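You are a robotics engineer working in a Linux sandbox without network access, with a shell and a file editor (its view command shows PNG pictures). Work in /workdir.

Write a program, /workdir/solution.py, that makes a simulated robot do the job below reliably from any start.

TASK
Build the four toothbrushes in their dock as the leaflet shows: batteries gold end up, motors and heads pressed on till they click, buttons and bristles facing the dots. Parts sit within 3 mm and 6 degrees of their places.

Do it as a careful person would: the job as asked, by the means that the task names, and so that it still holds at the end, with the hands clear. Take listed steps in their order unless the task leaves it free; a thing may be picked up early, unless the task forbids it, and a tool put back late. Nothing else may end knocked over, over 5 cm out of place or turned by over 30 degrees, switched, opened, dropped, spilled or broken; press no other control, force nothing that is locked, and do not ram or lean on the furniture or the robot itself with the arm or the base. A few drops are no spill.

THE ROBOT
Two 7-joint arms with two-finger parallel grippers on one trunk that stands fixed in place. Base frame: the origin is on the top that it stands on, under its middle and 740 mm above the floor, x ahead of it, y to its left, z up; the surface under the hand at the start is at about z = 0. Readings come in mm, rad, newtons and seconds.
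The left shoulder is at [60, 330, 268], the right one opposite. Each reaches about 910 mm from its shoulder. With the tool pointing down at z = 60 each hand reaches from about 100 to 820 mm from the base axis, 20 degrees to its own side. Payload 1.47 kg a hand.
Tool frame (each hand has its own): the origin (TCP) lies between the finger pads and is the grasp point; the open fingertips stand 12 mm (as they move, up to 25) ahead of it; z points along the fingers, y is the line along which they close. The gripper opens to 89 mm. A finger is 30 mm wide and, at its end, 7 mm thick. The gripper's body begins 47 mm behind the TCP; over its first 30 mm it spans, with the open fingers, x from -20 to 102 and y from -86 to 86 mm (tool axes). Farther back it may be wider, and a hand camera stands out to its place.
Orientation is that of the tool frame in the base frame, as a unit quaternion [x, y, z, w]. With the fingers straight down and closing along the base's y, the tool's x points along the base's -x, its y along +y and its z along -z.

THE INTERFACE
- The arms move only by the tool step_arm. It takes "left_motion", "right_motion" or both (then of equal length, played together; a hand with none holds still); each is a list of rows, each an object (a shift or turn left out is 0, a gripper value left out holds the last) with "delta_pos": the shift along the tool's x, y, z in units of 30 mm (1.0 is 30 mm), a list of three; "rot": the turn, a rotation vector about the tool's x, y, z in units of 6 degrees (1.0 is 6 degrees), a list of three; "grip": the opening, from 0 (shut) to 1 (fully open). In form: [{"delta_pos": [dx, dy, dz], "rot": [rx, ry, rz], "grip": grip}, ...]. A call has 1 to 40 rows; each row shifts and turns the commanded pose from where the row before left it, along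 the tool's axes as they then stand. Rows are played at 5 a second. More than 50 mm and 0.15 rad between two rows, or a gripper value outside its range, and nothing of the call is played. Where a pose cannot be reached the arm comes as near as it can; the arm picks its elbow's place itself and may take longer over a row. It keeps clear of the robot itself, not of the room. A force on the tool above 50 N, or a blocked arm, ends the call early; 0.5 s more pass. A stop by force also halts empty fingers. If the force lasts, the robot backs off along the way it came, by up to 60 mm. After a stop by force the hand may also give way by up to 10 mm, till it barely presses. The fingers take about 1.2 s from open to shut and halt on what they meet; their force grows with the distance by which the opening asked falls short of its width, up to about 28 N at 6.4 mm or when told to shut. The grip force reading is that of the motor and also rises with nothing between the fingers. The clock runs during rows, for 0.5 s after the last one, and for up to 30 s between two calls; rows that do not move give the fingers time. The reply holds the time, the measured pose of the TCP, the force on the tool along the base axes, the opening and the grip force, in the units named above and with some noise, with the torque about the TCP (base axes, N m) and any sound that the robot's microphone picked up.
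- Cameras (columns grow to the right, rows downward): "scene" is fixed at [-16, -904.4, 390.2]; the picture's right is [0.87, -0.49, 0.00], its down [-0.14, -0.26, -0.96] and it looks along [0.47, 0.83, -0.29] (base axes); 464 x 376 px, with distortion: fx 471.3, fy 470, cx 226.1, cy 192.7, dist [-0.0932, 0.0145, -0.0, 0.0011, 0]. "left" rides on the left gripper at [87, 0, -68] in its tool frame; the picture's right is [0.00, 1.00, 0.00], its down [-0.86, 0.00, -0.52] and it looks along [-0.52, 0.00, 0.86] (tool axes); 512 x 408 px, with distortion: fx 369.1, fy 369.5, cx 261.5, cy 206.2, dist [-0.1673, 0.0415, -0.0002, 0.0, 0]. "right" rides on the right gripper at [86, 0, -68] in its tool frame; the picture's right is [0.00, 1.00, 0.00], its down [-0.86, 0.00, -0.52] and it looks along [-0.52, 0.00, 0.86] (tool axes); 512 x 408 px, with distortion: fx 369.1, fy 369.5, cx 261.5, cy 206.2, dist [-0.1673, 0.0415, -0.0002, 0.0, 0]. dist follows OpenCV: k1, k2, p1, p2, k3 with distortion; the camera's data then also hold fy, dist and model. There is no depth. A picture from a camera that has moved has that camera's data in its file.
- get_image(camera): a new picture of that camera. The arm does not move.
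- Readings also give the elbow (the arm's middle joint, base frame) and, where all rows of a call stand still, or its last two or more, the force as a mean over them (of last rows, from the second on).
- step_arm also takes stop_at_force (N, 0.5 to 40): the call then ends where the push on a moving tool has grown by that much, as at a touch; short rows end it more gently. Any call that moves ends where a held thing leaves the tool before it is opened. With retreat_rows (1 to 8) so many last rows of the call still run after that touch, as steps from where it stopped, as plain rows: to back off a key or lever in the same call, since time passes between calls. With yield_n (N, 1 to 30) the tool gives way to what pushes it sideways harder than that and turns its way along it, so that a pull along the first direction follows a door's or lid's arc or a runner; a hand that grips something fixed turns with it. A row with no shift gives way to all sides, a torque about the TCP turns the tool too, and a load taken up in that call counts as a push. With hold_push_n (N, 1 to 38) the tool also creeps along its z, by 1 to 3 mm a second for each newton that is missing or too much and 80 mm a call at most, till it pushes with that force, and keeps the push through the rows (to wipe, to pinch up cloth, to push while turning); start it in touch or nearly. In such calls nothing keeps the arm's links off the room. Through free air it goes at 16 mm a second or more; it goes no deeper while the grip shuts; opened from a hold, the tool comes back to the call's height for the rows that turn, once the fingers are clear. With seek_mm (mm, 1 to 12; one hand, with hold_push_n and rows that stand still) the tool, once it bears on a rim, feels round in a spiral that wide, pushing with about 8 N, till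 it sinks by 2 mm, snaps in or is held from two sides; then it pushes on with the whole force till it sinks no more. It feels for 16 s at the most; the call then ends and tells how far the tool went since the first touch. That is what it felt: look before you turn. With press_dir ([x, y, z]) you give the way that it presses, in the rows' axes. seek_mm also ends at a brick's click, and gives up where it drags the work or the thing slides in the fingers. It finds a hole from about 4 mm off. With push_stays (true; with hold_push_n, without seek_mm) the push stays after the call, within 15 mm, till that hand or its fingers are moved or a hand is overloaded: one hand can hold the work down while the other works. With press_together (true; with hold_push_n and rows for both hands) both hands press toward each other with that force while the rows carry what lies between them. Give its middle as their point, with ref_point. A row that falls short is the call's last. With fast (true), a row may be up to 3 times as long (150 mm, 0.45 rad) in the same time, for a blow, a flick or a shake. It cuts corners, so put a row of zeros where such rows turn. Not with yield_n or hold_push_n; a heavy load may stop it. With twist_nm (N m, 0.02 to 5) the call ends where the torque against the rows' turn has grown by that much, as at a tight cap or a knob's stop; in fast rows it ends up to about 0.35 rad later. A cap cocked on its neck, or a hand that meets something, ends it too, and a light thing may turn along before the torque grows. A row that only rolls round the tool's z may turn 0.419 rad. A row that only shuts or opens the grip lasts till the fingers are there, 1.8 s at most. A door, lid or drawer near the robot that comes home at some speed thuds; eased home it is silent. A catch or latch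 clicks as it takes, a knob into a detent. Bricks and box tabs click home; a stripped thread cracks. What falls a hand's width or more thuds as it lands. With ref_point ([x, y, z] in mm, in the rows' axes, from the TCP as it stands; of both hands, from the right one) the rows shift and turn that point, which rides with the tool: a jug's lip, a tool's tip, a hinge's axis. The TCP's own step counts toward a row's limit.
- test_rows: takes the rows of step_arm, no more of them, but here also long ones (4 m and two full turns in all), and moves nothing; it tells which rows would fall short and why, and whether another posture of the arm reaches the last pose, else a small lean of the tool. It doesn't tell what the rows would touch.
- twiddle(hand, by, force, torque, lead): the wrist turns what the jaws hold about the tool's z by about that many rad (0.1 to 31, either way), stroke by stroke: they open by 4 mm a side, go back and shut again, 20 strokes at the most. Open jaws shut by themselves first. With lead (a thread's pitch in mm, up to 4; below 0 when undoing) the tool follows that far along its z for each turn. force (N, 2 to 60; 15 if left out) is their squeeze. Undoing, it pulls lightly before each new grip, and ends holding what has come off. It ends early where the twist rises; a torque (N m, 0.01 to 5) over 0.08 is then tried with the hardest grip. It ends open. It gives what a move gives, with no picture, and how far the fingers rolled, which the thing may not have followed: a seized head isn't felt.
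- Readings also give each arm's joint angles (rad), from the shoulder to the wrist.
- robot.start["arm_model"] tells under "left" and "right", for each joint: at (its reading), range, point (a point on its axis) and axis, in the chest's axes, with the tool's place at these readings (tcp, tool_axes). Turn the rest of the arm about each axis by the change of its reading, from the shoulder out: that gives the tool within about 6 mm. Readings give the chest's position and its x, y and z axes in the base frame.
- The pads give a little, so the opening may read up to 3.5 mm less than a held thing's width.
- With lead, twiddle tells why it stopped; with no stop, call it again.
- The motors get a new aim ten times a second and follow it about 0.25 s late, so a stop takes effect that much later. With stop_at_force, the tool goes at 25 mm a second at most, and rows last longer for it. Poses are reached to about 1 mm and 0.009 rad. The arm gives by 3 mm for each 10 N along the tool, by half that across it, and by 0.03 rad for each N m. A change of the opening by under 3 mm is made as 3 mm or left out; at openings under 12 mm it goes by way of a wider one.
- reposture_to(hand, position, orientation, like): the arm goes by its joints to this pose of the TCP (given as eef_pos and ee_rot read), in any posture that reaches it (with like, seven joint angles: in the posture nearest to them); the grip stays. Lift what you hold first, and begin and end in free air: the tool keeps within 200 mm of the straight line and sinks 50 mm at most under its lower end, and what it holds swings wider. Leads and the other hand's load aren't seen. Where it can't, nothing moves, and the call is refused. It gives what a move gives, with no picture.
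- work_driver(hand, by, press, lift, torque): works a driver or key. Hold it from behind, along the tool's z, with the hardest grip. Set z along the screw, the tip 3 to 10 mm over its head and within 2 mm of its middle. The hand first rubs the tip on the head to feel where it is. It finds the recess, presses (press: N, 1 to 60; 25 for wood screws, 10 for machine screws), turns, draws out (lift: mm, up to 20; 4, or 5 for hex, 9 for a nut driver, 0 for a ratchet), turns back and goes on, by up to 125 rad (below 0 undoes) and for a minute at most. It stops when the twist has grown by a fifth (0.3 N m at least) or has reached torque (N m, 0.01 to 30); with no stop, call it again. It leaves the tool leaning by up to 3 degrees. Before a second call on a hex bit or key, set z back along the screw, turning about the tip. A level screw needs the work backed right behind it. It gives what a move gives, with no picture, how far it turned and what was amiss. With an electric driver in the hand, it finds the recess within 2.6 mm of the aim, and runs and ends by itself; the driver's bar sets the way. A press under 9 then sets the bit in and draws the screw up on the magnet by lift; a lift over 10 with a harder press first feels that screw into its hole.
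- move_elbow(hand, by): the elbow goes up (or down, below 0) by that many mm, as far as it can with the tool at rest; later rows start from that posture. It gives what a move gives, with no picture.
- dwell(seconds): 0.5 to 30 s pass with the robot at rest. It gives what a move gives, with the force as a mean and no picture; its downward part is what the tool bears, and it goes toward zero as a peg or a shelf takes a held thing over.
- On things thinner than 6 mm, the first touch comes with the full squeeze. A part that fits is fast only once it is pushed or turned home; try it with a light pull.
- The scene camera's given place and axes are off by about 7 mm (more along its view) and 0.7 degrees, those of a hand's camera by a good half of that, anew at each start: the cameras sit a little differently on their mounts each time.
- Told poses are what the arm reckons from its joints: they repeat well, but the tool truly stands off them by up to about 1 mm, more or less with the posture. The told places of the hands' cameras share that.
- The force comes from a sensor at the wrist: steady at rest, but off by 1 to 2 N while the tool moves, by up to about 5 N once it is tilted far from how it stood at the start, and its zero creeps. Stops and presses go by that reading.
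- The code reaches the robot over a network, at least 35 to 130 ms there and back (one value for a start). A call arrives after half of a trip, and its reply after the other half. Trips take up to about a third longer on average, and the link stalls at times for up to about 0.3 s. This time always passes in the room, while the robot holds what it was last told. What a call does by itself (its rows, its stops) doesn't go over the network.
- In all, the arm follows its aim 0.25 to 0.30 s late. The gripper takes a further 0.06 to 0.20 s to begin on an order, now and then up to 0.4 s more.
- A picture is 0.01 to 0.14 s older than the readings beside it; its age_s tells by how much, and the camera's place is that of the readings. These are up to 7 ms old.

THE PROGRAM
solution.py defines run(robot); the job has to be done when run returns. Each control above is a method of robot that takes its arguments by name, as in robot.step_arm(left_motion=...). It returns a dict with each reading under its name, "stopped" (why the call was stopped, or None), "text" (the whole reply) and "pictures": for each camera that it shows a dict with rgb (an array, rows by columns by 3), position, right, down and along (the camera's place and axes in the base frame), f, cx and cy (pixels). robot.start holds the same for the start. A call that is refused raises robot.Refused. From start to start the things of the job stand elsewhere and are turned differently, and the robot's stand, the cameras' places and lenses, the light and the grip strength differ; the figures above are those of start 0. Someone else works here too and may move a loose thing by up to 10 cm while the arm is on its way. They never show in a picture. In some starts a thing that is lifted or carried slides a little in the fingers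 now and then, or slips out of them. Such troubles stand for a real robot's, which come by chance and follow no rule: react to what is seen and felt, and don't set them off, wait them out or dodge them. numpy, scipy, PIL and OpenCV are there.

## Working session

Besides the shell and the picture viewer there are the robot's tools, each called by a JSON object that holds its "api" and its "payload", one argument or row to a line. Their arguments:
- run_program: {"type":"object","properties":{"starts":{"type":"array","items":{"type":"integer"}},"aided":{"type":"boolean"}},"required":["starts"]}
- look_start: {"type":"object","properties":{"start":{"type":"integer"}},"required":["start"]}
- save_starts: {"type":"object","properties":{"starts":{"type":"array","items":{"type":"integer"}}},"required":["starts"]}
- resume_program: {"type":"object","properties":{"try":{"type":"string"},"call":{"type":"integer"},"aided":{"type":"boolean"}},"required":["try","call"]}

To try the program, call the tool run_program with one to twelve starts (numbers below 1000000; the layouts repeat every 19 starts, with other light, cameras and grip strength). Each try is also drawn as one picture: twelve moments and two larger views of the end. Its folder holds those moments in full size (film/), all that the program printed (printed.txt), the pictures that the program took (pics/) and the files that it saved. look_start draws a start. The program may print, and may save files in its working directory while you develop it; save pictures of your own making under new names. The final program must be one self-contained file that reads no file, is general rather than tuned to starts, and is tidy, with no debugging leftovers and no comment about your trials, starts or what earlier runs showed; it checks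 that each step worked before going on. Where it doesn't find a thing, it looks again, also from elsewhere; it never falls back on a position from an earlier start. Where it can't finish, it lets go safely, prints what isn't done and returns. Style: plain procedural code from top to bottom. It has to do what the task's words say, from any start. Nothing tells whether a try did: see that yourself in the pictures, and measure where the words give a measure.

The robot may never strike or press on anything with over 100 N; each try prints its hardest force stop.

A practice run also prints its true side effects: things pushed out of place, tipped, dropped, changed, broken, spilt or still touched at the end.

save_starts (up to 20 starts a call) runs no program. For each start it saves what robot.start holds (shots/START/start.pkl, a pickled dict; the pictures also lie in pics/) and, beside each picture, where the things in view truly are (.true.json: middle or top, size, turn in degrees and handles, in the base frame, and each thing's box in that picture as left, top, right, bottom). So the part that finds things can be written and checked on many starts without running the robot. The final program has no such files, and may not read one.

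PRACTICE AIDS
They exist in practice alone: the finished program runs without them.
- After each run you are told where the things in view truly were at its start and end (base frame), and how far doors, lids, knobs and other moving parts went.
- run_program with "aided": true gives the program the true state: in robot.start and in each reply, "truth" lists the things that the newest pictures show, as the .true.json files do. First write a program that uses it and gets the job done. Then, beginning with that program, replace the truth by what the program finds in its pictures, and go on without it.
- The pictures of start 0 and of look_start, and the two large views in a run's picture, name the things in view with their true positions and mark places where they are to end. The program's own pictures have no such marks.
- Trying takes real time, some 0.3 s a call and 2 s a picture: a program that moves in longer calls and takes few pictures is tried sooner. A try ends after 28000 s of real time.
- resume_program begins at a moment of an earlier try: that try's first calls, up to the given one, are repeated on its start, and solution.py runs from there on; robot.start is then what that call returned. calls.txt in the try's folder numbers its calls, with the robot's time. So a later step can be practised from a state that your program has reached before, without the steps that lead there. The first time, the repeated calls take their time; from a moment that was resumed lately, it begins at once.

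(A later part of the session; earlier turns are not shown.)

```bash
cd /workdir && cat src/10_head.py src/40_arm.py
```

```text
"""Builds four toothbrushes in their dock, in the order of the leaflet.

Lengths are in mm and angles in degrees, in the base frame unless a name says otherwise.
A pose is a point p and a rotation matrix R. A part's p is the middle of its lower end,
its z axis runs to its upper end, and its x axis points to the button or the bristles.
"""
import itertools
from collections import namedtuple

import cv2
import numpy as np
from scipy.optimize import least_squares, linear_sum_assignment
from scipy.spatial.distance import cdist
from scipy.spatial.transform import Rotation

# ---------------------------------------------------------------- the things

COLOURS = ('blue', 'pink', 'orange', 'teal')
RING_FOR = {'blue': 'yellow', 'pink': 'green', 'orange': 'purple', 'teal': 'red'}

# A part is a row of cylinders. 'ends' tells which of their end faces show, 'shift' moves one off the axis,
# and 'box' makes it a box with these half widths.
Band = namedtuple('Band', 'low high radius paint ends shift box', defaults=(None, (False, True), (0, 0), None))
BOTH, LOWER, NEITHER = (True, True), (True, False), (False, False)
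SHAPES = {
    'handle': [Band(0, 78, 12.5, 'own', BOTH)],
    'battery': [Band(0, 34.5, 7, 'black', LOWER), Band(34.5, 48.5, 7, 'gold')],
    'motor': [Band(0, 36.3, 12.4, 'own', LOWER), Band(36.3, 44.4, 12.4, 'white'), Band(46, 55, 5.5), Band(55, 74, 1.7)],
    'ring': [Band(0, 9, 10.3, 'own', BOTH)],
    'head': [Band(0, 10, 6.5, 'own', LOWER), Band(10, 17.5, 6.5, 'white', NEITHER), Band(17.5, 48, 4.7, 'white', NEITHER),
             Band(47, 74.5, 4.5, 'white', shift=(-0.3, 0), box=(2, 5.3)), Band(54, 73.5, 5.5, 'own', shift=(6.7, 0), box=(4.1, 4.8))],
}
BORES = {'handle': [Band(78, 78, 8)], 'ring': [Band(9, 9, 6.2)], 'battery': [Band(50, 50, 2.6)]}
BODY = {'handle': 78, 'battery': 48.5, 'motor': 46, 'ring': 9, 'head': 76}  # the length that a part rests on
BUTTON = 24  # how far up the motor its button is

# How a part is gripped: its width, the stretch that the pads may bear on, and how far above its lower end
# the pads should best end and must end at least for it to go into its place; and where its button is.
Grip = namedtuple('Grip', 'width low high best least button', defaults=[None])
GRIPS = {'handle': Grip(25, 15, 78, 45, 14), 'battery': Grip(14, 10, 48, 28, 14), 'motor': Grip(25, 8, 46, 22, 5, BUTTON),
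         'ring': Grip(20.6, 0, 9, 1.5, -1), 'head': Grip(11.5, 48, 76, 34, 20)}
HOVER = 50  # how far above a grip the hand takes its last look
STEEPEST = 65  # how far the tool may lean when it stands a part up

# Heights at a part's place: of its seat, of the rim that it must pass, of what the fingers would meet
# and of the top of all that stands there; and what shows of the thing that takes it.
Place = namedtuple('Place', 'seat rim shoulder top target')
PLACES = {
    'handle': Place(20, 48, 48, 48, [Band(48, 48, 13.3)]),
    'battery': Place(62, 98, 98, 98, [Band(60, 98, 12.5), Band(98, 98, 8)]),
    'motor': Place(98, 111, 98, 112, [Band(70, 98, 12.5, ends=NEITHER), Band(98, 110.5, 7)]),
    'ring': Place(144, 154, 144, 172, [Band(125, 144, 12.5), Band(144, 154, 5.5), Band(154, 172, 1.7)]),
    'head': Place(154, 172, 153, 172, [Band(135, 144, 12.5, ends=NEITHER), Band(144, 153, 10.3), Band(154, 172, 1.7)]),
}

# The dock's frame lies on its top, amid the holes; the dots are toward its -x.
HOLES = np.array([[0, 90., 0], [0, 30, 0], [0, -30, 0], [0, -90, 0]])
DOTS = HOLES - [34, 0, 0]
BOARD_TOP, DOCK_TOP = 12, 48
LEAFLET_WIDTH, LEAFLET_HEIGHT, LEAFLET_LEAN = 420, 265, 0.466
CLUTTER = 92  # no loose part stands taller
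# The battery cups, ring pegs and head pegs, in the frame of the board's top.
FIXTURES = [Band(0, height, radius, shift=(x, side * y)) for y in (190, 252, 314, 376)
            for x, side, radius, height in ((-45, 1, 12.7, 12), (-85, -1, 5, 9), (0, -1, 2, 16))]
# The robot's own body: the flanges of the two posts that the arms stand on, the foot of the mast between them,
# and balls (x, y, z, radius) for the mast and for the room round the posts that the robot keeps its hands out of.
FLANGES = [Band(0, 14, 62.5, shift=(60, y)) for y in (-330, 330)]
FOOT = [Band(0, 110, 55), Band(0, 110, 40, shift=(45, 0))]
MAST = [[*band.shift, z, band.radius] for band in FOOT for z in range(0, band.high, 15)]
MAST += [[-70, 0, 95, 45]] + [[(100 - z) / 4, 0, z, 40] for z in range(100, 820, 30)]
POSTS = [[60, y, z, 48] if z < 100 else [66, y, z, 62] for y in (-330, 330) for z in range(0, 280, 15)]
POSTS += [[72 + (69 - radius) * np.cos(angle), y + (69 - radius) * np.sin(angle), z, radius] for y in (-330, 330)
          for z, radius in ((34, 3), (48, 15), (65, 20), (78, 20), (90, 20)) for angle in np.radians(range(0, 360, radius))]

# The ranges of hue, saturation and value of each paint in white light.
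PAINTS = {
    'blue': ((211, 225), (.45, 1), (.2, 9)),
    'teal': ((163, 190), (.42, 1), (.2, 9)),
    'green': ((88, 135), (.32, 1), (.2, 9)),
    'purple': ((257, 285), (.32, 1), (.22, 9)),
    'pink': ((-32, -3), (.24, .42), (.38, 9)),
    'red': ((-5, 8), (.52, 1), (.26, 9)),
    'orange': ((16, 24), (.60, 1), (.28, 9)),
    'yellow': ((45, 58), (.50, 1), (.5, 9)),
    'gold': ((36, 44), (.48, 1), (.3, 9)),
    'wood': ((27, 38), (.24, .5), (.45, 9)),
    'black': ((-180, 180), (0, 1), (0, .18)),
    'white': ((-180, 180), (0, .12), (.78, 9)),
}

FAINT, CLEAR = 0.13, 0.25  # scores of a part that may be there, and of one that is

S = {}  # what is known: the robot, its last readings, the cameras' corrections and the things
RANDOM = np.random.default_rng(0)
SIDE, OTHER = {'left': 1, 'right': -1}, {'left': 'right', 'right': 'left'}
UP = np.array([0., 0, 1])
DOWN = np.diag([-1., 1, -1])
EYE = np.array([87., 0, -68])  # a hand's camera in its tool's frame


class Trouble(Exception):
    """A step did not work out."""


# ---------------------------------------------------------------- geometry

def unit(v):
    return v / np.maximum(np.linalg.norm(v, axis=-1, keepdims=True), 1e-9)


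def turn(axis, radians):
    """Rotation matrices about one axis, for one angle or many."""
    k = np.cross(np.eye(3), unit(np.array(axis, float)))
    radians = np.asarray(radians, float)[..., None, None]
    return np.eye(3) + np.sin(radians) * k + (1 - np.cos(radians)) * (k @ k)


def about_y(degrees):
    return turn([0, 1, 0], np.radians(degrees))


def about_z(degrees):
    return turn(UP, np.radians(degrees))


def heading(v):
    return np.degrees(np.arctan2(v[..., 1], v[..., 0]))


def wrap(degrees):
    return (degrees + 180) % 360 - 180


def circle(n):
    return about_z(np.arange(n) * 360 / n)[:, :, 0]


def grid(*ranges):
    return np.stack(np.meshgrid(*ranges, indexing='ij'), -1).astype(float)


def ground(X):
    """Height of what lies under these points: table, board or dock."""
    on_board = (np.abs((X - S['board'][0]) @ S['board'][1])[..., :2] < [157, 422]).all(-1)
    on_dock = (np.abs((X - S['dock'][0]) @ S['dock'][1] + [8, 0, 0])[..., :2] < [42, 125]).all(-1)
    return np.where(on_dock, DOCK_TOP, on_board * BOARD_TOP)


def off_post(p):
    """The level way to this point from the nearer of the two posts that the arms stand on."""
    return (p - [60, np.copysign(330, p[1]), 0]) * [1, 1, 0]


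def middle(part):
    return part['p'] + part['R'][:, 2] * BODY[part['kind']] / 2


def tilt_of(part):
    return np.degrees(np.arccos(np.clip(part['R'][2, 2], -1, 1)))


def name(part):
    return f"{part['colour']} {part['kind']}"


def others(part=None):
    """The parts whose places are known, but for this one."""
    return [other for other in S['parts'] if other['state'] in ('loose', 'docked') and other is not part]


def in_front(part):
    """The known parts that may hide this one: all others but those of its own brush in the dock."""
    return [other for other in others(part) if part['state'] == 'loose' or other['state'] == 'loose' or other['hole'] != part['hole']]


def climb(score, x, spread, rounds, brood=20):
    """Improves each row of x by random steps that shrink; gives the rows and their scores."""
    rows = np.arange(len(x))
    for k in range(rounds):
        steps = RANDOM.normal(size=(len(x), brood, x.shape[1])) * (np.arange(brood) > 0)[:, None]
        trial = x[:, None] + steps * spread[:, None] * 0.75 ** k
        scores = score(trial.reshape(-1, x.shape[1])).reshape(len(x), brood)
        x = trial[rows, scores.argmax(1)]
    return x, scores.max(1)


# ---------------------------------------------------------------- what is in the way

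def surface(p, R, bands):
    """Points on these bands, about 3 mm apart."""
    points = []
    for band in bands:
        rim = band.radius * circle(max(6, round(2 * band.radius)))
        for z in np.linspace(band.low, band.high, round((band.high - band.low) / 3) + 2):
            points.append(rim + [*band.shift, z])
        points += [rim[::2] / 2 + [*band.shift, z] for z in (band.low, band.high)]
    return np.concatenate(points) @ R.T + p


def top_edges(frame, xs, ys):
    along_x, along_y = grid(np.arange(*xs, 3), ys, [0]), grid(xs, np.arange(*ys, 3), [0])
    return np.r_[along_x.reshape(-1, 3), along_y.reshape(-1, 3)] @ frame[1].T + frame[0]


def arm_balls(hand, q):
    """Balls (x, y, z, radius) for each posture: those that fill the upper arm, the elbow and the wrist."""
    p, R, joints, axes = forward(hand, q)
    joints, axes = joints.swapaxes(0, 1), axes.swapaxes(0, 1) * SIDE[hand]
    upper_arm = [joints[1] - side * axes[1] - far * axes[2] for side, far in
                 ((0, 0), (35, 0), (68, 0), (68, 40), (68, 80), (68, 118), (35, 118), (0, 118), (0, 160), (0, 200), (0, 245))]
    elbow = list(np.linspace(joints[3] + 65 * axes[3], joints[4] + 260 * axes[4], 4)) + [joints[3]]
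    elbow += [joints[4] + back * axes[4] for back in (170, 215)]
    wrist = [joints[4] + back * axes[4] + side * axes[5] for back, side in ((125, 0), (100, 40), (50, 45), (0, 45), (0, 0))]
    wrist += [p - R[:, :, 2] * back for back in (175, 210, 245, 270)]
    return [np.insert(np.stack(centres, 1), 3, 46, axis=2) for centres in (upper_arm, elbow, wrist)]


def whole_arm(hand):
    """Balls round this arm as it stands, from the shoulder to the fingers, with room to spare."""
    p, R = pose(hand)
    gripper = np.c_[np.array([[0, 0, -20], [0, 0, -70], [0, 0, -120], EYE]) @ R.T + p, np.full(4, 55)]
    return np.concatenate([balls[0] for balls in arm_balls(hand, joint_angles(hand)[None])] + [gripper]) + [0, 0, 0, 18]


def obstacles(hand, spot=None, but=None):
    """Balls on all that the hand must not touch; they lie closer together round the spot."""
    points = [surface(part['p'], part['R'], SHAPES[part['kind']]) for part in others(but)]
    points += [top_edges(S['dock'], (-50, 34), (-125, 125)), top_edges(S['board'], (-155, 155), (-420, 420))]
    points += [surface(*S['board'], FIXTURES), surface(0, np.eye(3), FLANGES)]
    sheet = grid([0], np.arange(-LEAFLET_WIDTH / 2 - 6, LEAFLET_WIDTH / 2 + 7, 3), np.arange(0, LEAFLET_HEIGHT + 6, 3))
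    sheet[..., 0] = LEAFLET_LEAN * sheet[..., 2] - 2
    points += [sheet.reshape(-1, 3) @ S['leaflet'][1].T + S['leaflet'][0]]
    points += [np.c_[cloth, np.full(len(cloth), z)] for cloth in S['cloths'] for z in (5, 20, 35, 50)]
    points = np.concatenate(points)
    keep = np.arange(len(points)) % 7 == 0
    if spot is not None:
        keep |= np.linalg.norm(points - spot, axis=1) < 70
    return np.concatenate([np.c_[points[keep], np.zeros(keep.sum())], whole_arm(OTHER[hand]), MAST, POSTS])


def gripper_boxes(opening):
    """The gripper as boxes in the tool's frame: lower corners, upper corners and the room that each wants."""
    half, tip = opening / 2, fingertip(opening)
    fingers = [((-15, half, tip - 40), (15, half + 7, tip), 0), ((-9, half, tip - 42), (9, half + 13, tip - 10), 0),
               ((-12, half, tip - 60), (12, half + 30, tip - 38), 1), ((-10, 0, -90), (10, 52 + 0.4 * opening, -35), 2)]
    boxes = fingers + [((a[0], -b[1], a[2]), (b[0], -a[1], b[2]), room) for a, b, room in fingers]
    boxes += [((-22, -51, -80), (34, 51, -47), 2), ((-38, -51, -160), (38, 51, -80), 3),
              ((-58, -18, -122), (-35, 18, -83), 3), ((35, -18, -110), (111, 18, -64), 5)]
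    return [np.array(column, float) for column in zip(*boxes)]


def gripper_gap(p, R, boxes, balls):
    """The least distance between the gripper and the balls, up to 30 mm."""
    local = (balls[:, :3] - p) @ R
    near = (np.abs(local - [26, 0, -67]) < balls[:, 3:] + [115, 120, 123]).all(1)
    local = local[near, None]
    distance = np.linalg.norm(np.maximum(np.maximum(boxes[0] - local, local - boxes[1]), 0), axis=2)
    return (distance - balls[near, 3:] - boxes[2]).min(initial=30)


def ground_gap(p, R, boxes):
    """The gripper's least height over table, board and dock, for each of these points."""
    corners = np.array([[np.where(upper, high, low) for upper in itertools.product((0, 1), repeat=3)]
                        for low, high in zip(*boxes[:2])]).reshape(-1, 3)
    X = p[:, None] + corners @ R.T
    return (X[..., 2] - ground(X) - np.repeat(boxes[2], 8)).min(1)


def ball_gap(these, those):
    return (cdist(these[:, :3], those[:, :3]) - these[:, 3:] - those[:, 3]).min()


def arm_is_clear(hand, q, balls):
    """Whether, in all these postures, the arm keeps clear of the balls and the hand clear of its own upper arm."""
    boxes = gripper_boxes(60)
    return all(ball_gap(np.r_[elbow, wrist], balls) > 8 and ball_gap(wrist, upper_arm) > 20
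               and gripper_gap(p, R, boxes, upper_arm) > 20
               for p, R, upper_arm, elbow, wrist in zip(*forward(hand, q)[:2], *arm_balls(hand, q)))


# ---------------------------------------------------------------- moving the arms

def call(control, **arguments):
    """Runs one of the robot's controls, keeps its readings and notes a click of the part at work."""
    S['last'] = getattr(S['robot'], control)(**arguments)
    if 'snap' in S['last']['text']:
        S['at_work']['clicked'] = True
    return S['last']


def pose(hand):
    return np.array(S['last'][hand + '_eef_pos']), Rotation.from_quat(S['last'][hand + '_ee_rot']).as_matrix()


def joint_angles(hand):
    return np.array(S['last'][hand + '_joint angles'])


def opening_of(hand):
    return S['last'][hand + '_opening']


def holds(hand):
    return S['held'] is not None and S['held']['hand'] == hand


def forward(hand, q):
    """For each posture: the tool's pose, and a point and the axis of each joint."""
    model = S['model'][hand]
    R, shift = np.tile(np.eye(3), (len(q), 1, 1)), np.tile(S['chest'], (len(q), 1))
    points, axes = [], []
    for j, (point, axis) in enumerate(zip(model['point'], model['axis'])):
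        points.append(R @ point + shift)
        axes.append(R @ axis)
        R = R @ turn(axis, q[:, j] - model['at'][j])
        shift = points[-1] - R @ point
    return R @ model['tcp'] + shift, R @ np.transpose(model['tool_axes']), np.stack(points, 1), np.stack(axes, 1)


def solve(hand, q, p, R, free=1, rounds=12):
    """Moves each posture's free joints till the tool has this pose; gives them and their room to the joints' limits."""
    for _ in range(rounds):
        tool_p, tool_R, points, axes = forward(hand, q)
        error = np.c_[(p - tool_p) / 300, Rotation.from_matrix(R @ tool_R.transpose(0, 2, 1)).as_rotvec()]
        J = np.concatenate([np.cross(axes, tool_p[:, None] - points) / 300, axes], 2).transpose(0, 2, 1) * free
        step = (J.transpose(0, 2, 1) @ np.linalg.solve(J @ J.transpose(0, 2, 1) + np.eye(6) / 1000, error[..., None]))[..., 0]
        q = q + step / np.maximum(1, 2 * np.abs(step).max(1, keepdims=True))
    low, high = np.transpose(S['model'][hand]['range'])
    q = (q - (low + high) / 2 + np.pi) % (2 * np.pi) - np.pi + (low + high) / 2
    return q, np.where(np.linalg.norm(error, axis=1) < 0.002, np.minimum(q - low, high - q).min(1), -1)


def posture(hand, p, R, balls, back=0):
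    """A good posture for the pose shifted by 'back', from which the tool can go on to the pose; or None."""
    model = S['model'][hand]
    wrist = p - 250 * R[:, 2] - model['point'][0] - S['chest']
    bearing = np.radians(heading(wrist)) * model['axis'][0][2]
    q = np.array([[bearing - 0.7 * swivel, -0.2, swivel, 2.1, *bend, 0] for swivel in np.arange(-1.5, 1.6, 0.5)
                  for bend in ((0, 1), (1.5, 1), (-1.5, 1), (0, -1))])
    _, tool_R, _, axes = forward(hand, q)
    q[:, 6] = np.arctan2((np.cross(tool_R[:, :, 0], R[:, 0]) * axes[:, 6]).sum(1), tool_R[:, :, 0] @ R[:, 0])
    lower, room = solve(hand, q, p, R, np.arange(7) != 2, 22)
    upper, upper_room = solve(hand, lower, p + back, R, 1, 6)
    room = np.minimum.reduce([room, upper_room, 2 - np.abs(lower[:, 4]), np.abs(lower[:, 5]), lower[:, 1] + 1.3])
    cost = np.abs(lower[:, 2]) + 0.3 * np.abs(lower[:, 4]) + 5 * np.maximum(0.4 - room, 0)
    for i in np.argsort(cost):
        if room[i] > 0.08 and arm_is_clear(hand, np.array([lower[i], upper[i]]), balls):
            return upper[i]
    return None


def rows_to(hand, p, R, mm):
    start_p, start_R = pose(hand)
    spin = Rotation.from_matrix(start_R.T @ R).as_rotvec()
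    count = int(max(np.linalg.norm(p - start_p) / mm, np.linalg.norm(spin) / 0.14)) + 1
    return [{'delta_pos': ((p - start_p) @ start_R @ turn(spin, np.linalg.norm(spin) * i / count) / count / 30).tolist(),
             'rot': (np.degrees(spin) / count / 6).tolist()} for i in range(count)]


def move(hand, p, R=None, mm=30, **options):
    """Moves the tool in a straight line, so many mm a row; tells whether something stopped it."""
    rows = rows_to(hand, p, pose(hand)[1] if R is None else R, mm)
    for i in range(0, len(rows), 40):
        if call('step_arm', **{hand + '_motion': rows[i:i + 40]}, **options)['stopped']:
            return True
    return False


def in_reach(hand, p, R):
    """Whether the arm can take the tool to this pose in a straight line."""
    return 'every row is in reach' in S['robot'].test_rows(**{hand + '_motion': rows_to(hand, p, R, 30)})['text']


def glide(hand, p, R, **options):
    """Moves the tool in a straight line, if the arm can follow that; tells whether it got there."""
    if in_reach(hand, p, R):
        move(hand, p, R, **options)
        check_hold()
    return np.linalg.norm(pose(hand)[0] - p) < 8


def lift(hand, mm):
    move(hand, pose(hand)[0] + mm * UP)
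    check_hold()


def settle(hand, p, R):
    """Brings the tool as near to a pose as the joints' friction allows."""
    for _ in range(2):
        if move(hand, p, R, 5, stop_at_force=6) or np.linalg.norm(p - pose(hand)[0]) < 3:
            break
    for _ in range(4):
        error = p - pose(hand)[0]
        if np.linalg.norm(error[:2]) < 0.3 or np.linalg.norm(error) > 3:
            break
        move(hand, pose(hand)[0] + 0.6 * error)


def set_opening(hand, mm):
    if abs(opening_of(hand) - mm) > 1.5:
        call('step_arm', **{hand + '_motion': [{'grip': min(mm / 89, 1)}]})


def path_is_clear(hand, path, balls):
    boxes = gripper_boxes(opening_of(hand))
    p, R, _, _ = forward(hand, path)
    for i in range(len(path)):
        gap = min(gripper_gap(p[i], R[i], boxes, balls), ground_gap(p[i:i + 1] - CLUTTER * UP, R[i], boxes)[0] + BOARD_TOP)
        if holds(hand):
            load = S['held']['grasp']['in_hand']
            centres = (load[0] + np.linspace(0, 76, 7)[:, None] * load[1][:, 2]) @ R[i].T + p[i]
            gap = min(gap, ball_gap(np.c_[centres, np.full(7, 12)], balls), centres[:, 2].min() - CLUTTER)
        if gap < 15 or p[i, 0] < -60:  # nothing is known of the room behind the robot
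            return False
    return arm_is_clear(hand, path, balls)


def swing(hand, q):
    """Goes to a posture by the joints, in stretches that keep to the path that was checked; tells whether it got there."""
    start = joint_angles(hand)
    for goal in np.linspace(start, q, int(np.abs(q - start)[:6].max() / 0.9) + 2)[1:]:
        points, frames, _, _ = forward(hand, np.linspace(joint_angles(hand), goal, 7)[1:])
        try:
            call('reposture_to', hand=hand, position=points[-1].tolist(), like=goal.tolist(),
                 orientation=Rotation.from_matrix(frames[-1]).as_quat().tolist())
        except S['robot'].Refused:
            if not holds(hand) or not all(glide(hand, p, R) for p, R in zip(points, frames)):
                return False
        check_hold()
        if S['last']['stopped']:
            raise Trouble(f'the {hand} arm was stopped on its way')
    return True


def way_out(p, level):
    """Points from p up to a level; from beside a post they also lead out into the open."""
    points = [p + max(level - p[2], 0) * UP]
    if np.linalg.norm(off_post(p)) < 185:
        points = [p + max(min(level, 170) - p[2], 0) * UP, points[0] + 200 * unit(off_post(p)) - off_post(p)]
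    return [p] + [point for point in points if np.linalg.norm(point - p) > 1]


def travel(hand, p, R, back=0):
    """Goes up, across and down to a pose shifted by 'back', as low as is safe; tells whether it got there."""
    balls = obstacles(hand)
    q, (start_p, start_R) = posture(hand, p, R, balls, back), pose(hand)
    if q is None:
        return False
    for level in range(100, 451, 35):
        going, coming = way_out(start_p, level), way_out(p + back, level)[::-1]
        (first,), _ = solve(hand, joint_angles(hand)[None], going[-1], start_R)
        (last,), room = solve(hand, q[None], coming[0], R)
        if room[0] > 0.03 and path_is_clear(hand, np.linspace(first, last, int(np.abs(last - first).max() * 8) + 8), balls):
            for point in going[1:]:
                move(hand, point)
                check_hold()
            return (swing(hand, last) and np.linalg.norm(pose(hand)[0] - coming[0]) < 8
                    and all(glide(hand, point, R, mm=20, stop_at_force=6) for point in coming[1:]))
    return False


def park(hand):
    """Takes an arm out of the way, to its own side."""
    p, R = np.array([370., 640 * SIDE[hand], 380]), about_z(90 * SIDE[hand]) @ DOWN
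    for _ in range(3):
        if np.linalg.norm(pose(hand)[0] - p) < 10 or travel(hand, p, R):
            return
        start = pose(hand)[0]
        move(hand, start + 50 * UP + 25 * unit((p - start) * [1, 1, 0]), stop_at_force=6)
    raise Trouble(f'the {hand} arm finds no way back')


def reach(hand, p, R, back):
    """Takes the tool to a pose shifted by 'back', and tells whether it can go on from there to the pose."""
    park(OTHER[hand])
    return travel(hand, p, R, back) and in_reach(hand, p, R)


def check_hold():
    """Notices when the held part has left the fingers."""
    part = S['held']
    if part and opening_of(part['hand']) < part['grasp']['width'] - 4:
        part['state'], S['held'] = 'lost', None
        raise Trouble(f'the {name(part)} slipped out of the fingers')
```

```bash
cd /workdir && cat src/50_look.py src/60_plan.py
```

```text
# ---------------------------------------------------------------- looking

def picture(hand):
    call('dwell', seconds=0.5)
    return make_view(S['robot'].get_image(camera=hand)['pictures'][hand], hand, pose(hand), opening_of(hand))


def look_from(hand, eye, target, yaw):
    """A picture with the camera at 'eye' and the target clear of the fingers, or None if the hand can't go there."""
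    along = unit(target - eye)
    across = unit(np.cross(along, np.cross(about_z(yaw)[:, 1], along)))
    R = np.stack([np.cross(across, along), across, along], 1) @ about_y(21)
    p = eye - R @ EYE
    boxes = gripper_boxes(89)
    park(OTHER[hand])
    if gripper_gap(p, R, boxes, obstacles(hand)) < 22 or ground_gap(p[None], R, boxes)[0] < 60 or not travel(hand, p, R):
        return None
    set_opening(hand, 89)
    return picture(hand)


def look_round(hand, target, bearings, distance=200, tilt=33):
    """Pictures of a point from about these sides, by this hand or, where it cannot get there, by the other."""
    hands, views = [one for one in (hand, OTHER[hand]) if not holds(one)], []
    for bearing in bearings:
        for one, farther, aside, twist in itertools.product(hands, (0, 40, 90), (0, 30, -30), (0, 50, -50)):
            eye = target + (distance + farther) * about_z(bearing + aside) @ about_y(tilt) @ UP
            view = look_from(one, eye, target, bearing + aside + twist + 180)
            if view:
                views.append(view)
                break
    return views


def survey_views(hand):
    """Pictures of this hand's half of the table, from slightly other places each time."""
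    views = []
    for y, eye_x, target_x in ((80, -30, -120), (80, 20, 150), (260, 20, 150), (260, -30, -120), (440, -30, -120), (440, 20, 150)):
        station = S['board'][0] + [-32, SIDE[hand] * y, 0] + RANDOM.uniform(-25, 25, 3) * [1, 1, 0]
        yaw = SIDE[hand] * np.clip((SIDE[hand] * station[1] - 180) * 0.12, 0, 45)
        views.append(look_from(hand, station + [eye_x, 0, 400], station + [target_x, 0, 0], yaw))
    return [view for view in views if view]


def find_dock(hand, centre, span):
    """Looks for the dock from high above, round this point."""
    for dx, dy in ((0, 0), (-70, 0), (0, 130), (0, -130), (70, 0)):
        view = look_from(hand, centre + [dx - 40, dy, 420], centre + [dx, dy, 0], 0)
        if view:
            score, dock = match_dock(view, centre + [dx, dy, 0], span, range(-36, 37, 4), [0], 3)
            if score > (0.4 if others() else 0.6):
                shift_dock(*dock)
                return view
    raise Trouble('the dock was not found')


def check_dock(hand):
    """Makes sure that the dock is where it is thought to be."""
    for _ in range(3):
        views = look_round(hand, S['dock'][0], (180,), 270, 25)
        if views and fit_dock(views):
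            return
        find_dock(hand, S['dock'][0], 120)
    raise Trouble('the dock does not show clearly')


def get_bearings():
    """Finds the dock, sets both cameras right by it, and then finds everything else."""
    find_dock('right', S['dock'][0], 170)
    views = []
    for hand in ('left', 'right'):
        side = SIDE[hand]
        S['board'] = (S['dock'][0] + S['dock'][1] @ [32, 0, BOARD_TOP - DOCK_TOP], S['dock'][1])
        close = []
        for higher in (0, 40, 80):
            for x, y, yaw in ((-130, 0, 0), (0, 60, 10), (0, 110, 90), (40, 0, 180), (0, -90, 235)):
                eye = S['dock'][0] + [x, side * y, 225 + higher]
                close.append(look_from(hand, eye, S['dock'][0], side * yaw))
            close.append(look_from(hand, S['dock'][0] + [-30, side * 60, 330], S['dock'][0] + [-60, side * 110, 0], 0))
            close = [view for view in close if view]
            if calibrate(hand, close):
                break
        else:
            raise Trouble(f'the {hand} camera does not show the dock well enough')
        wide = survey_views(hand)
        balance(hand, close + wide)
        views += close + wide
    S['board'] = (S['dock'][0] + S['dock'][1] @ [32, 0, BOARD_TOP - DOCK_TOP], S['dock'][1])
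    S['leaflet'], S['cloths'] = find_leaflet(views), find_cloths(views)
    for hole, colour in enumerate(read_dots(views)):
        for kind, paint in zip(SHAPES, (colour, 'gold', colour, RING_FOR[colour], colour)):
            S['parts'].append({'kind': kind, 'colour': paint, 'hole': hole, 'state': 'lost', 'setbacks': 0,
                               'regrips': [], 'hemmed_in': False, 'clicked': False, 'done': False})
    find_parts(views, S['parts'])


def survey():
    """Looks over the whole table again for all parts that are not yet in the dock."""
    views = survey_views('left') + survey_views('right')
    check_dock('right')
    S['cloths'] = find_cloths(views)
    find_parts(views, [part for part in S['parts'] if part['state'] != 'docked'])
    S['decoys'] = []


def nearer_hand(X):
    return 'left' if X[1] > 0 else 'right'


def find_open_end(handle, views):
    """Makes the handle's z axis run to its open end; one that lies is also looked at from low before each end."""
    if abs(handle['R'][2, 2]) < 0.5:
        ends = heading(handle['R'][:, 2]) + np.array([0, 180])
        views = views + look_round(nearer_hand(middle(handle)), middle(handle), ends, 190, 55)
    other_way = dict(handle)
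    turn_over(other_way)
    if bore_shows(handle, views) < bore_shows(other_way, views):
        turn_over(handle)


def inspect(part):
    """Takes a close look at a loose part and its neighbours; searches for it if it is not where it was."""
    for look in range(5):
        if part['state'] == 'lost':
            survey()
        if part['state'] == 'lost':
            continue
        spot = middle(part)
        hand, outward = nearer_hand(spot), heading(off_post(spot))
        if np.linalg.norm(off_post(spot)) < 150:
            views = look_round(hand, spot, outward + np.array([0, 50, -50])) + look_round(hand, spot, [outward], 220, 56)
        elif abs(part['R'][2, 2]) < 0.95:
            views = look_round(hand, spot, heading(part['R'][:, 2]) + np.array([0, 180, 90]))
        else:
            views = look_round(hand, spot, (180, 60, -60))
        found = search(part, views, spot, (30, 30)) if views else {'score': 0}
        if found['score'] > max(CLEAR - 0.02 * (look + part['setbacks']), 0.18):
            part.update(found)
            refine(part, views)
            if part['kind'] == 'handle':
                find_open_end(part, views)
            for other in others(part):
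                if other['state'] == 'loose' and np.linalg.norm(middle(other) - spot) < 110:
                    found = search(other, views, middle(other), (20, 20))
                    if found['score'] > CLEAR:
                        other.update(found)
            return
        found = search(part, views, spot, (140, 140)) if views else found
        if found['score'] > CLEAR:
            part.update(found)
        else:
            part['state'] = 'lost'
            S['decoys'].append(spot)
    raise Trouble(f'the {name(part)} was not found')


# ---------------------------------------------------------------- choosing grips and places

def grip_lines(part, direct):
    """The lines along which the pads can bear on a part: start, direction, the tool's headings, measures, cost."""
    kind, p, R = part['kind'], part['p'], part['R']
    cornered = not direct and np.linalg.norm(off_post(middle(part))) < 125  # then any hold will do to draw it out
    if abs(R[2, 2]) > 0.99:
        yaws = heading(R[:, 0]) + np.array([0, 180]) if kind == 'head' else np.arange(0, 360, 15)
        return [(p + aside * unit(off_post(p)), R[:, 2], yaws, GRIPS[kind], aside) for aside in ([0, 3] if cornered else [0])]
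    yaws = heading(R[:, 2]) + np.array([0, 180])
    lines = [(p, R[:, 2], yaws, GRIPS[kind]._replace(low=0) if cornered and kind != 'head' else GRIPS[kind], 0)]
    if kind == 'head':
        on_side = abs(R[2, 1]) > abs(R[2, 0])
        if on_side or R[2, 0] > 0:  # on its side it is gripped across the bristles, on its back beside them
            lines = [(p + 4 * R[:, 0], R[:, 2], yaws, GRIPS[kind]._replace(width=14 if on_side else 12), 0)]
        lines.append((p, R[:, 2], yaws, Grip(13, 0, 17, 0, 99), 3))
    if abs(R[2, 2]) < (0.3 if kind == 'ring' else 0.12):
        length, radius = max(BODY[kind], SHAPES[kind][-1].high), SHAPES[kind][0].radius
        by_ends = Grip(length, radius - 5, radius + (10 if kind == 'ring' else 5), 0, 99)
        lines.append((p + R[:, 2] * length / 2 - radius * UP, UP, yaws + 90, by_ends, 4))
    return lines


def pad_places(start, direction, grip, R, direct, tight):
    """Points for a tool with this orientation at which the pads bear well on the line, and what each costs."""
    axis, tip = direction @ R, fingertip(grip.width)
    offsets = grid(np.arange(-24, 24.1, 2), [0], tip - np.arange(-14, 38, 1)).reshape(-1, 3)
    foot = offsets - axis * (grip.low + grip.high) / 2
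    along = np.arange(0.5, grip.high)
    X = foot[:, None] + along[:, None] * axis
    covered = (np.abs(X[..., 0]) < 15) & (X[..., 2] < tip) & (X[..., 2] > tip - 40)
    bearing = covered & (along > grip.low)
    contact = bearing.sum(1)
    under = ((grid([-15, 15], [0], [tip, tip - 40]).reshape(4, 3) - foot[:, None]) @ axis).min(1)
    off_centre = np.abs((X[..., 0] * bearing).sum(1)) / np.maximum(contact, 1)
    cost = 0.25 * np.maximum(min(20, grip.high - grip.low) - contact, 0) + 0.12 * off_centre
    ok = contact >= min(8, (grip.high - grip.low) / 2) / (1 + tight)
    if grip.button:
        cost += 2.5 * (covered & (np.abs(along - grip.button) < 4)).any(1)
    if grip.least == 99 and grip.width > 20:
        ok &= (contact >= grip.high - grip.low - 1 - 2 * tight) & (off_centre < 11 + 2 * tight)
    if direct:
        ok &= under >= grip.least
        cost += 0.08 * np.abs(under - grip.best)
    else:
        cost += 0.03 * np.abs(X[:, len(along) // 2, 0]) + 0.03 * np.abs(X[:, len(along) // 2, 2] - tip + 10)
    return -foot[ok] @ R.T + start, cost[ok]


def lean_to_stand(in_hand):
    """How far the tool leans when the held part stands upright."""
    return np.degrees(np.arccos(np.clip(-in_hand[1][2, 2], -1, 1)))


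def grasps(part, balls, direct):
    """Ways to grip a part that touch nothing else, the best first; if 'direct', only those fit for its place."""
    found, tight = [], part['hemmed_in'] and not direct
    own = surface(part['p'], part['R'], SHAPES[part['kind']])
    beside = balls[cdist(balls[:, :3], own).min(1) > 0.01]
    for start, direction, yaws, grip, extra in grip_lines(part, direct):
        pitches = np.arange(-60, 61, 15) if len(yaws) > 2 and not tight else np.arange(-60, 61, 7.5)
        for yaw, pitch in itertools.product(yaws, pitches):
            R = about_z(yaw) @ about_y(pitch) @ DOWN
            lean = lean_to_stand((None, R.T @ part['R']))
            if direct and lean > {'head': 4, 'ring': 46}.get(part['kind'], STEEPEST):
                continue
            points, costs = pad_places(start, direction, grip, R, direct, tight)
            costs = costs + extra + (pitch / 30) ** 2 + direct * (lean / 30) ** 2 + abs(wrap(yaw)) / 400
            costs += 3 * (direct and abs(unit(EYE - 10 * UP) @ R.T @ part['R'][:, 2]) > 0.92)  # seen end on, a slide is hard to tell
            used_before = sum(axis @ R.T @ part['R'][:, 2] > 0.998 for axis in part['regrips'])
            costs += 0 if direct else 3 * used_before
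            choices, shut = [], gripper_boxes(grip.width)
            for play in (min(16, 89 - grip.width), 5 if tight else 9):
                boxes = gripper_boxes(grip.width + play)
                free = np.flatnonzero(np.minimum(ground_gap(points, R, boxes), ground_gap(points, R, shut)) > 1.2 - 0.6 * tight)
                free = free[np.argsort(costs[free])]
                for i in np.r_[free[:2], free[2:300:12], free[300::12 if tight else 9999]].astype(int):
                    cost = costs[i] + (play < 10) * 0.7
                    if choices and cost > min(choices)[0]:
                        break
                    gap = gripper_gap(points[i], R, boxes, balls)
                    if gap > 1.8 - 0.8 * tight and gripper_gap(points[i], R, shut, beside) > 0.5:
                        choices.append((cost + 0.5 * max(8 - gap, 0), i, play))
            if choices:
                cost, i, play = min(choices)
                found.append({'cost': cost, 'p': points[i], 'R': R, 'width': grip.width, 'opening': grip.width + play,
                              'in_hand': ((part['p'] - points[i]) @ R, R.T @ part['R']), 'down': -R[2]})
    return sorted(found, key=lambda grasp: grasp['cost'] + RANDOM.uniform(0, 0.8 * part['setbacks']))


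def can_take(hand, grasp, balls):
    """Whether this hand can come in to a grip: from above or, beside a post, from as steeply as that allows."""
    p, R, boxes = grasp['p'], grasp['R'], gripper_boxes(grasp['opening'])
    outward = np.cross(R[:, 1], UP)
    outward *= np.sign(outward @ off_post(p))
    slants = np.radians((0, 25, 50, 75) if np.linalg.norm(off_post(p)) < 140 else [0])
    backs = [HOVER * (np.cos(slant) * UP + np.sin(slant) * outward) for slant in slants]
    gaps = [min(gripper_gap(p + share * back, R, boxes, balls) for share in (0.25, 0.5, 0.75, 1)) for back in backs]
    grasp['back'] = backs[np.minimum(gaps, 10).argmax()]
    return max(gaps) > 0 and posture(hand, p, R, balls, grasp['back']) is not None


def levelled(up):
    """The tool's orientation, at heading 0, at which this direction of the tool's frame points up."""
    return DOWN @ Rotation.align_vectors([-UP], [up])[0].as_matrix()


def lowest_height(part, grasp):
    """How far down the held part's lower end can go in its place before the fingers meet something."""
    place, tip = PLACES[part['kind']], fingertip(grasp['width'])
    under = ((grid([-15, 15], [0], [tip]).reshape(2, 3) - grasp['in_hand'][0]) @ grasp['in_hand'][1][:, 2]).min()
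    return max(place.seat, place.shoulder + (0.3 if part['kind'] == 'ring' else 2) - under)


def dock_poses(hand, part, grasp, balls):
    """Poses of the tool that hold the part in its place and can be reached, the best first."""
    foot, turned = grasp['in_hand']
    level, front = levelled(turned[:, 2]), heading(-S['dock'][1][:, 0])
    yaws = [front - heading(level @ turned[:, 0])] if part['kind'] == 'head' else front + np.arange(0, 360, 15)
    boxes, choices = gripper_boxes(grasp['width'] + 10), []
    for yaw in yaws:
        R = about_z(yaw) @ level
        p = place_of(part, lowest_height(part, grasp)) - R @ foot
        gap = gripper_gap(p + 6 * UP, R, boxes, balls)
        if gap > 2 and ground_gap(p[None], R, boxes)[0] > 0:
            choices.append((abs(wrap(yaw)) / 60 + 0.5 * max(6 - gap, 0), p, R))
    for _, p, R in sorted(choices, key=lambda choice: choice[0]):
        if posture(hand, p, R, balls, 60 * UP) is not None:
            yield p, R


def free_spots(hand, balls):
    """Level spots on this hand's side with room all round, the best first."""
    spots = plan_grid(np.array([360, S['board'][0][1]]), (180, 480), 0, 20).reshape(-1, 3)
    spots[:, 2] = ground(spots)
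    spots = spots[(spots[:, 2] < DOCK_TOP) & (spots[:, 1] * SIDE[hand] > -120) & may_hold_part(spots[None])[0]]
    room = (cdist(spots[:, :2], balls[:, :2]) - balls[:, 3])[:, balls[:, 2] < 200].min(1)
    cost = -np.minimum(room, 70) + np.linalg.norm(spots - [380, 150 * SIDE[hand], 0], axis=1) / 20
    chosen = []
    for i in np.argsort(cost):
        if len(chosen) < 6 and room[i] > 25 and all(np.linalg.norm(spots[i] - spot) > 70 for spot in chosen):
            chosen.append(spots[i])
    return chosen


def rest_poses(hand, part, grasp, balls):
    """Poses of the tool for setting the held part down in the open: standing if the grip allows it, else lying."""
    kind, (foot, turned) = part['kind'], grasp['in_hand']
    axis, lean = turned[:, 2], lean_to_stand(grasp['in_hand'])
    if kind == 'ring':
        axis, lean = (axis, lean) if lean < 90 else (-axis, 180 - lean)
        up = turn(np.cross(-UP, axis + [1e-6, 0, 0]), np.radians(min(lean, 38))) @ -UP
    else:
        up = axis if lean < STEEPEST else unit(axis * axis[2] - UP + [1e-6, 0, 0])
    if -up[2] < np.cos(np.radians(STEEPEST)):
        return
    rise = abs(axis @ up)
    height = rise * BODY[kind] / 2 + np.sqrt(max(1 - rise ** 2, 0)) * SHAPES[kind][0].radius
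    boxes = gripper_boxes(grasp['width'] + 10)
    for spot, yaw in itertools.product(free_spots(hand, balls), (0, 180, 90, -90, 45, -45, 135, -135)):
        R = about_z(yaw) @ levelled(up)
        p = spot + height * UP - R @ (foot + turned[:, 2] * BODY[kind] / 2)
        drop = max(1 - ground_gap(p[None], R, boxes)[0], 0)
        p = p + drop * UP
        body = surface(p + R @ foot, R @ turned, SHAPES[kind])[::9]
        if (drop < (12 if kind == 'ring' else 2 if rise > 0.9 else 6) and gripper_gap(p, R, boxes, balls) > 6
                and ball_gap(np.c_[body, np.zeros(len(body))], balls) > 15 and posture(hand, p, R, balls, HOVER * UP) is not None):
            yield p, R


def ways_to_take(part, aims):
    """Hands and grips for a part, a few for each aim: True is to put it in its place, False to set it down."""
    first = nearer_hand(middle(part))
    for direct, hand in itertools.product(aims, (first, OTHER[first])):
        if np.linalg.norm(middle(part)[:2] - S['model'][hand]['point'][0][:2]) > 800:
            continue
        park(OTHER[hand])
        balls = obstacles(hand, middle(part))
        around = obstacles(hand, place_of(part, PLACES[part['kind']].rim), part)
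        ways = grasps(part, balls, direct)
        if direct:
            ways = [grasp for grasp in ways if grasp['cost'] < 10.5]
        else:
            ways.sort(key=lambda grasp: lean_to_stand(grasp['in_hand']) > STEEPEST and part['kind'] != 'ring')
        good = (grasp for grasp in ways[:80] if can_take(hand, grasp, balls)
                and next((dock_poses if direct else rest_poses)(hand, part, grasp, around), None))
        for grasp in itertools.islice(good, 8):
            yield hand, grasp, direct


def suits_next_grip(part, p, R):
    """Whether the part, set down from this pose of the tool, could then be gripped for its place or so as to stand it up."""
    foot, turned = part['grasp']['in_hand']
    rested = {**part, 'p': p + R @ foot, 'R': R @ turned, 'hemmed_in': False}
    balls = obstacles(part['hand'], middle(rested))
    return part['kind'] == 'ring' or any(can_take(part['hand'], grasp, balls) for grasp in grasps(rested, balls, tilt_of(rested) < 5)
                                         if grasp['cost'] < 8 and lean_to_stand(grasp['in_hand']) < 50)


def strokes(part, balls):
    """Strokes of a fingertip that move a part toward more room, the best first: start, shift and how far to feel downward.

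    They drag the part by its top or, if it lies, push it lengthwise from behind an end."""
    spot, axis = middle(part), part['R'][:, 2]
    body = surface(part['p'], part['R'], SHAPES[part['kind']])
    top = np.r_[spot[:2], body[np.linalg.norm((body - spot)[:, :2], axis=1) < 11, 2].max()]
    higher = balls[(balls[:, 2] > top[2]) & (balls[:, 2] < 200)]

    def room(shift):
        return (cdist((body[::9] + shift)[:, :2], higher[:, :2]) - higher[:, 3]).min()

    def is_free(shift):
        path = np.linspace(0, shift, 6)[1:]
        return np.isin(ground(spot) - ground(spot + path), (0, BOARD_TOP)).all() and min(map(room, path)) > min(room(0), 2) - 1

    shifts = [shift for length in (18, 30, 60) for shift in length * circle(16) if is_free(shift)]
    found = [(top + 6 * unit(shift) * (part['kind'] == 'ring' and abs(axis[2]) > 0.9), shift, 6)
             for shift in sorted(shifts, key=room, reverse=True)[:12]]
    for way, share in itertools.product(unit(axis * [1, 1, 0]) * [[1], [-1]], (0.4, 0.7)):
        if abs(axis[2]) < 0.3 and is_free(45 * way):
            radius = SHAPES[part['kind']][0].radius
            start = spot + (((body - spot) @ way).min() - 20) * way + share * radius * unit(off_post(spot)) - radius / 2 * UP
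            found.append((start, 60 * way, 0))
    return found


def ways_to_shift(hand, part):
    """The strokes that this hand can make with shut fingers, each with a pose just over its start."""
    boxes, balls, steps = gripper_boxes(0), obstacles(hand, middle(part), part), np.linspace(0, 1, 6)[:, None]

    def can_make(way):
        path = way['p'] + np.r_[steps * way['shift'] - 5 * UP, steps * way['back']]
        return (ground_gap(path, way['R'], boxes).min() > 2 and all(gripper_gap(p, way['R'], boxes, balls) > 1 for p in path)
                and posture(hand, way['p'], way['R'], balls, way['back']) is not None)

    for start, shift, feel in strokes(part, balls):
        ways = []
        for yaw, lean, spin in itertools.product(range(0, 360, 15), (0, 15, 30, 45, 50, 55), (0, 90, 180, 270)):
            R = about_z(heading(shift) + yaw) @ about_y(lean) @ about_z(spin) @ DOWN
            p = start + 5 * UP + R @ (np.sign(R[2].round(2)) * [15, 7, fingertip(0)])
            gap = gripper_gap(p, R, boxes, balls)
            if gap > 1 and (lean or not spin):
                ways.append({'cost': lean / 20 - min(gap, 8), 'p': p, 'R': R, 'back': -HOVER * R[:, 2], 'shift': shift, 'feel': feel})
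        yield from itertools.islice(filter(can_make, sorted(ways, key=lambda way: way['cost'])), 3)
```

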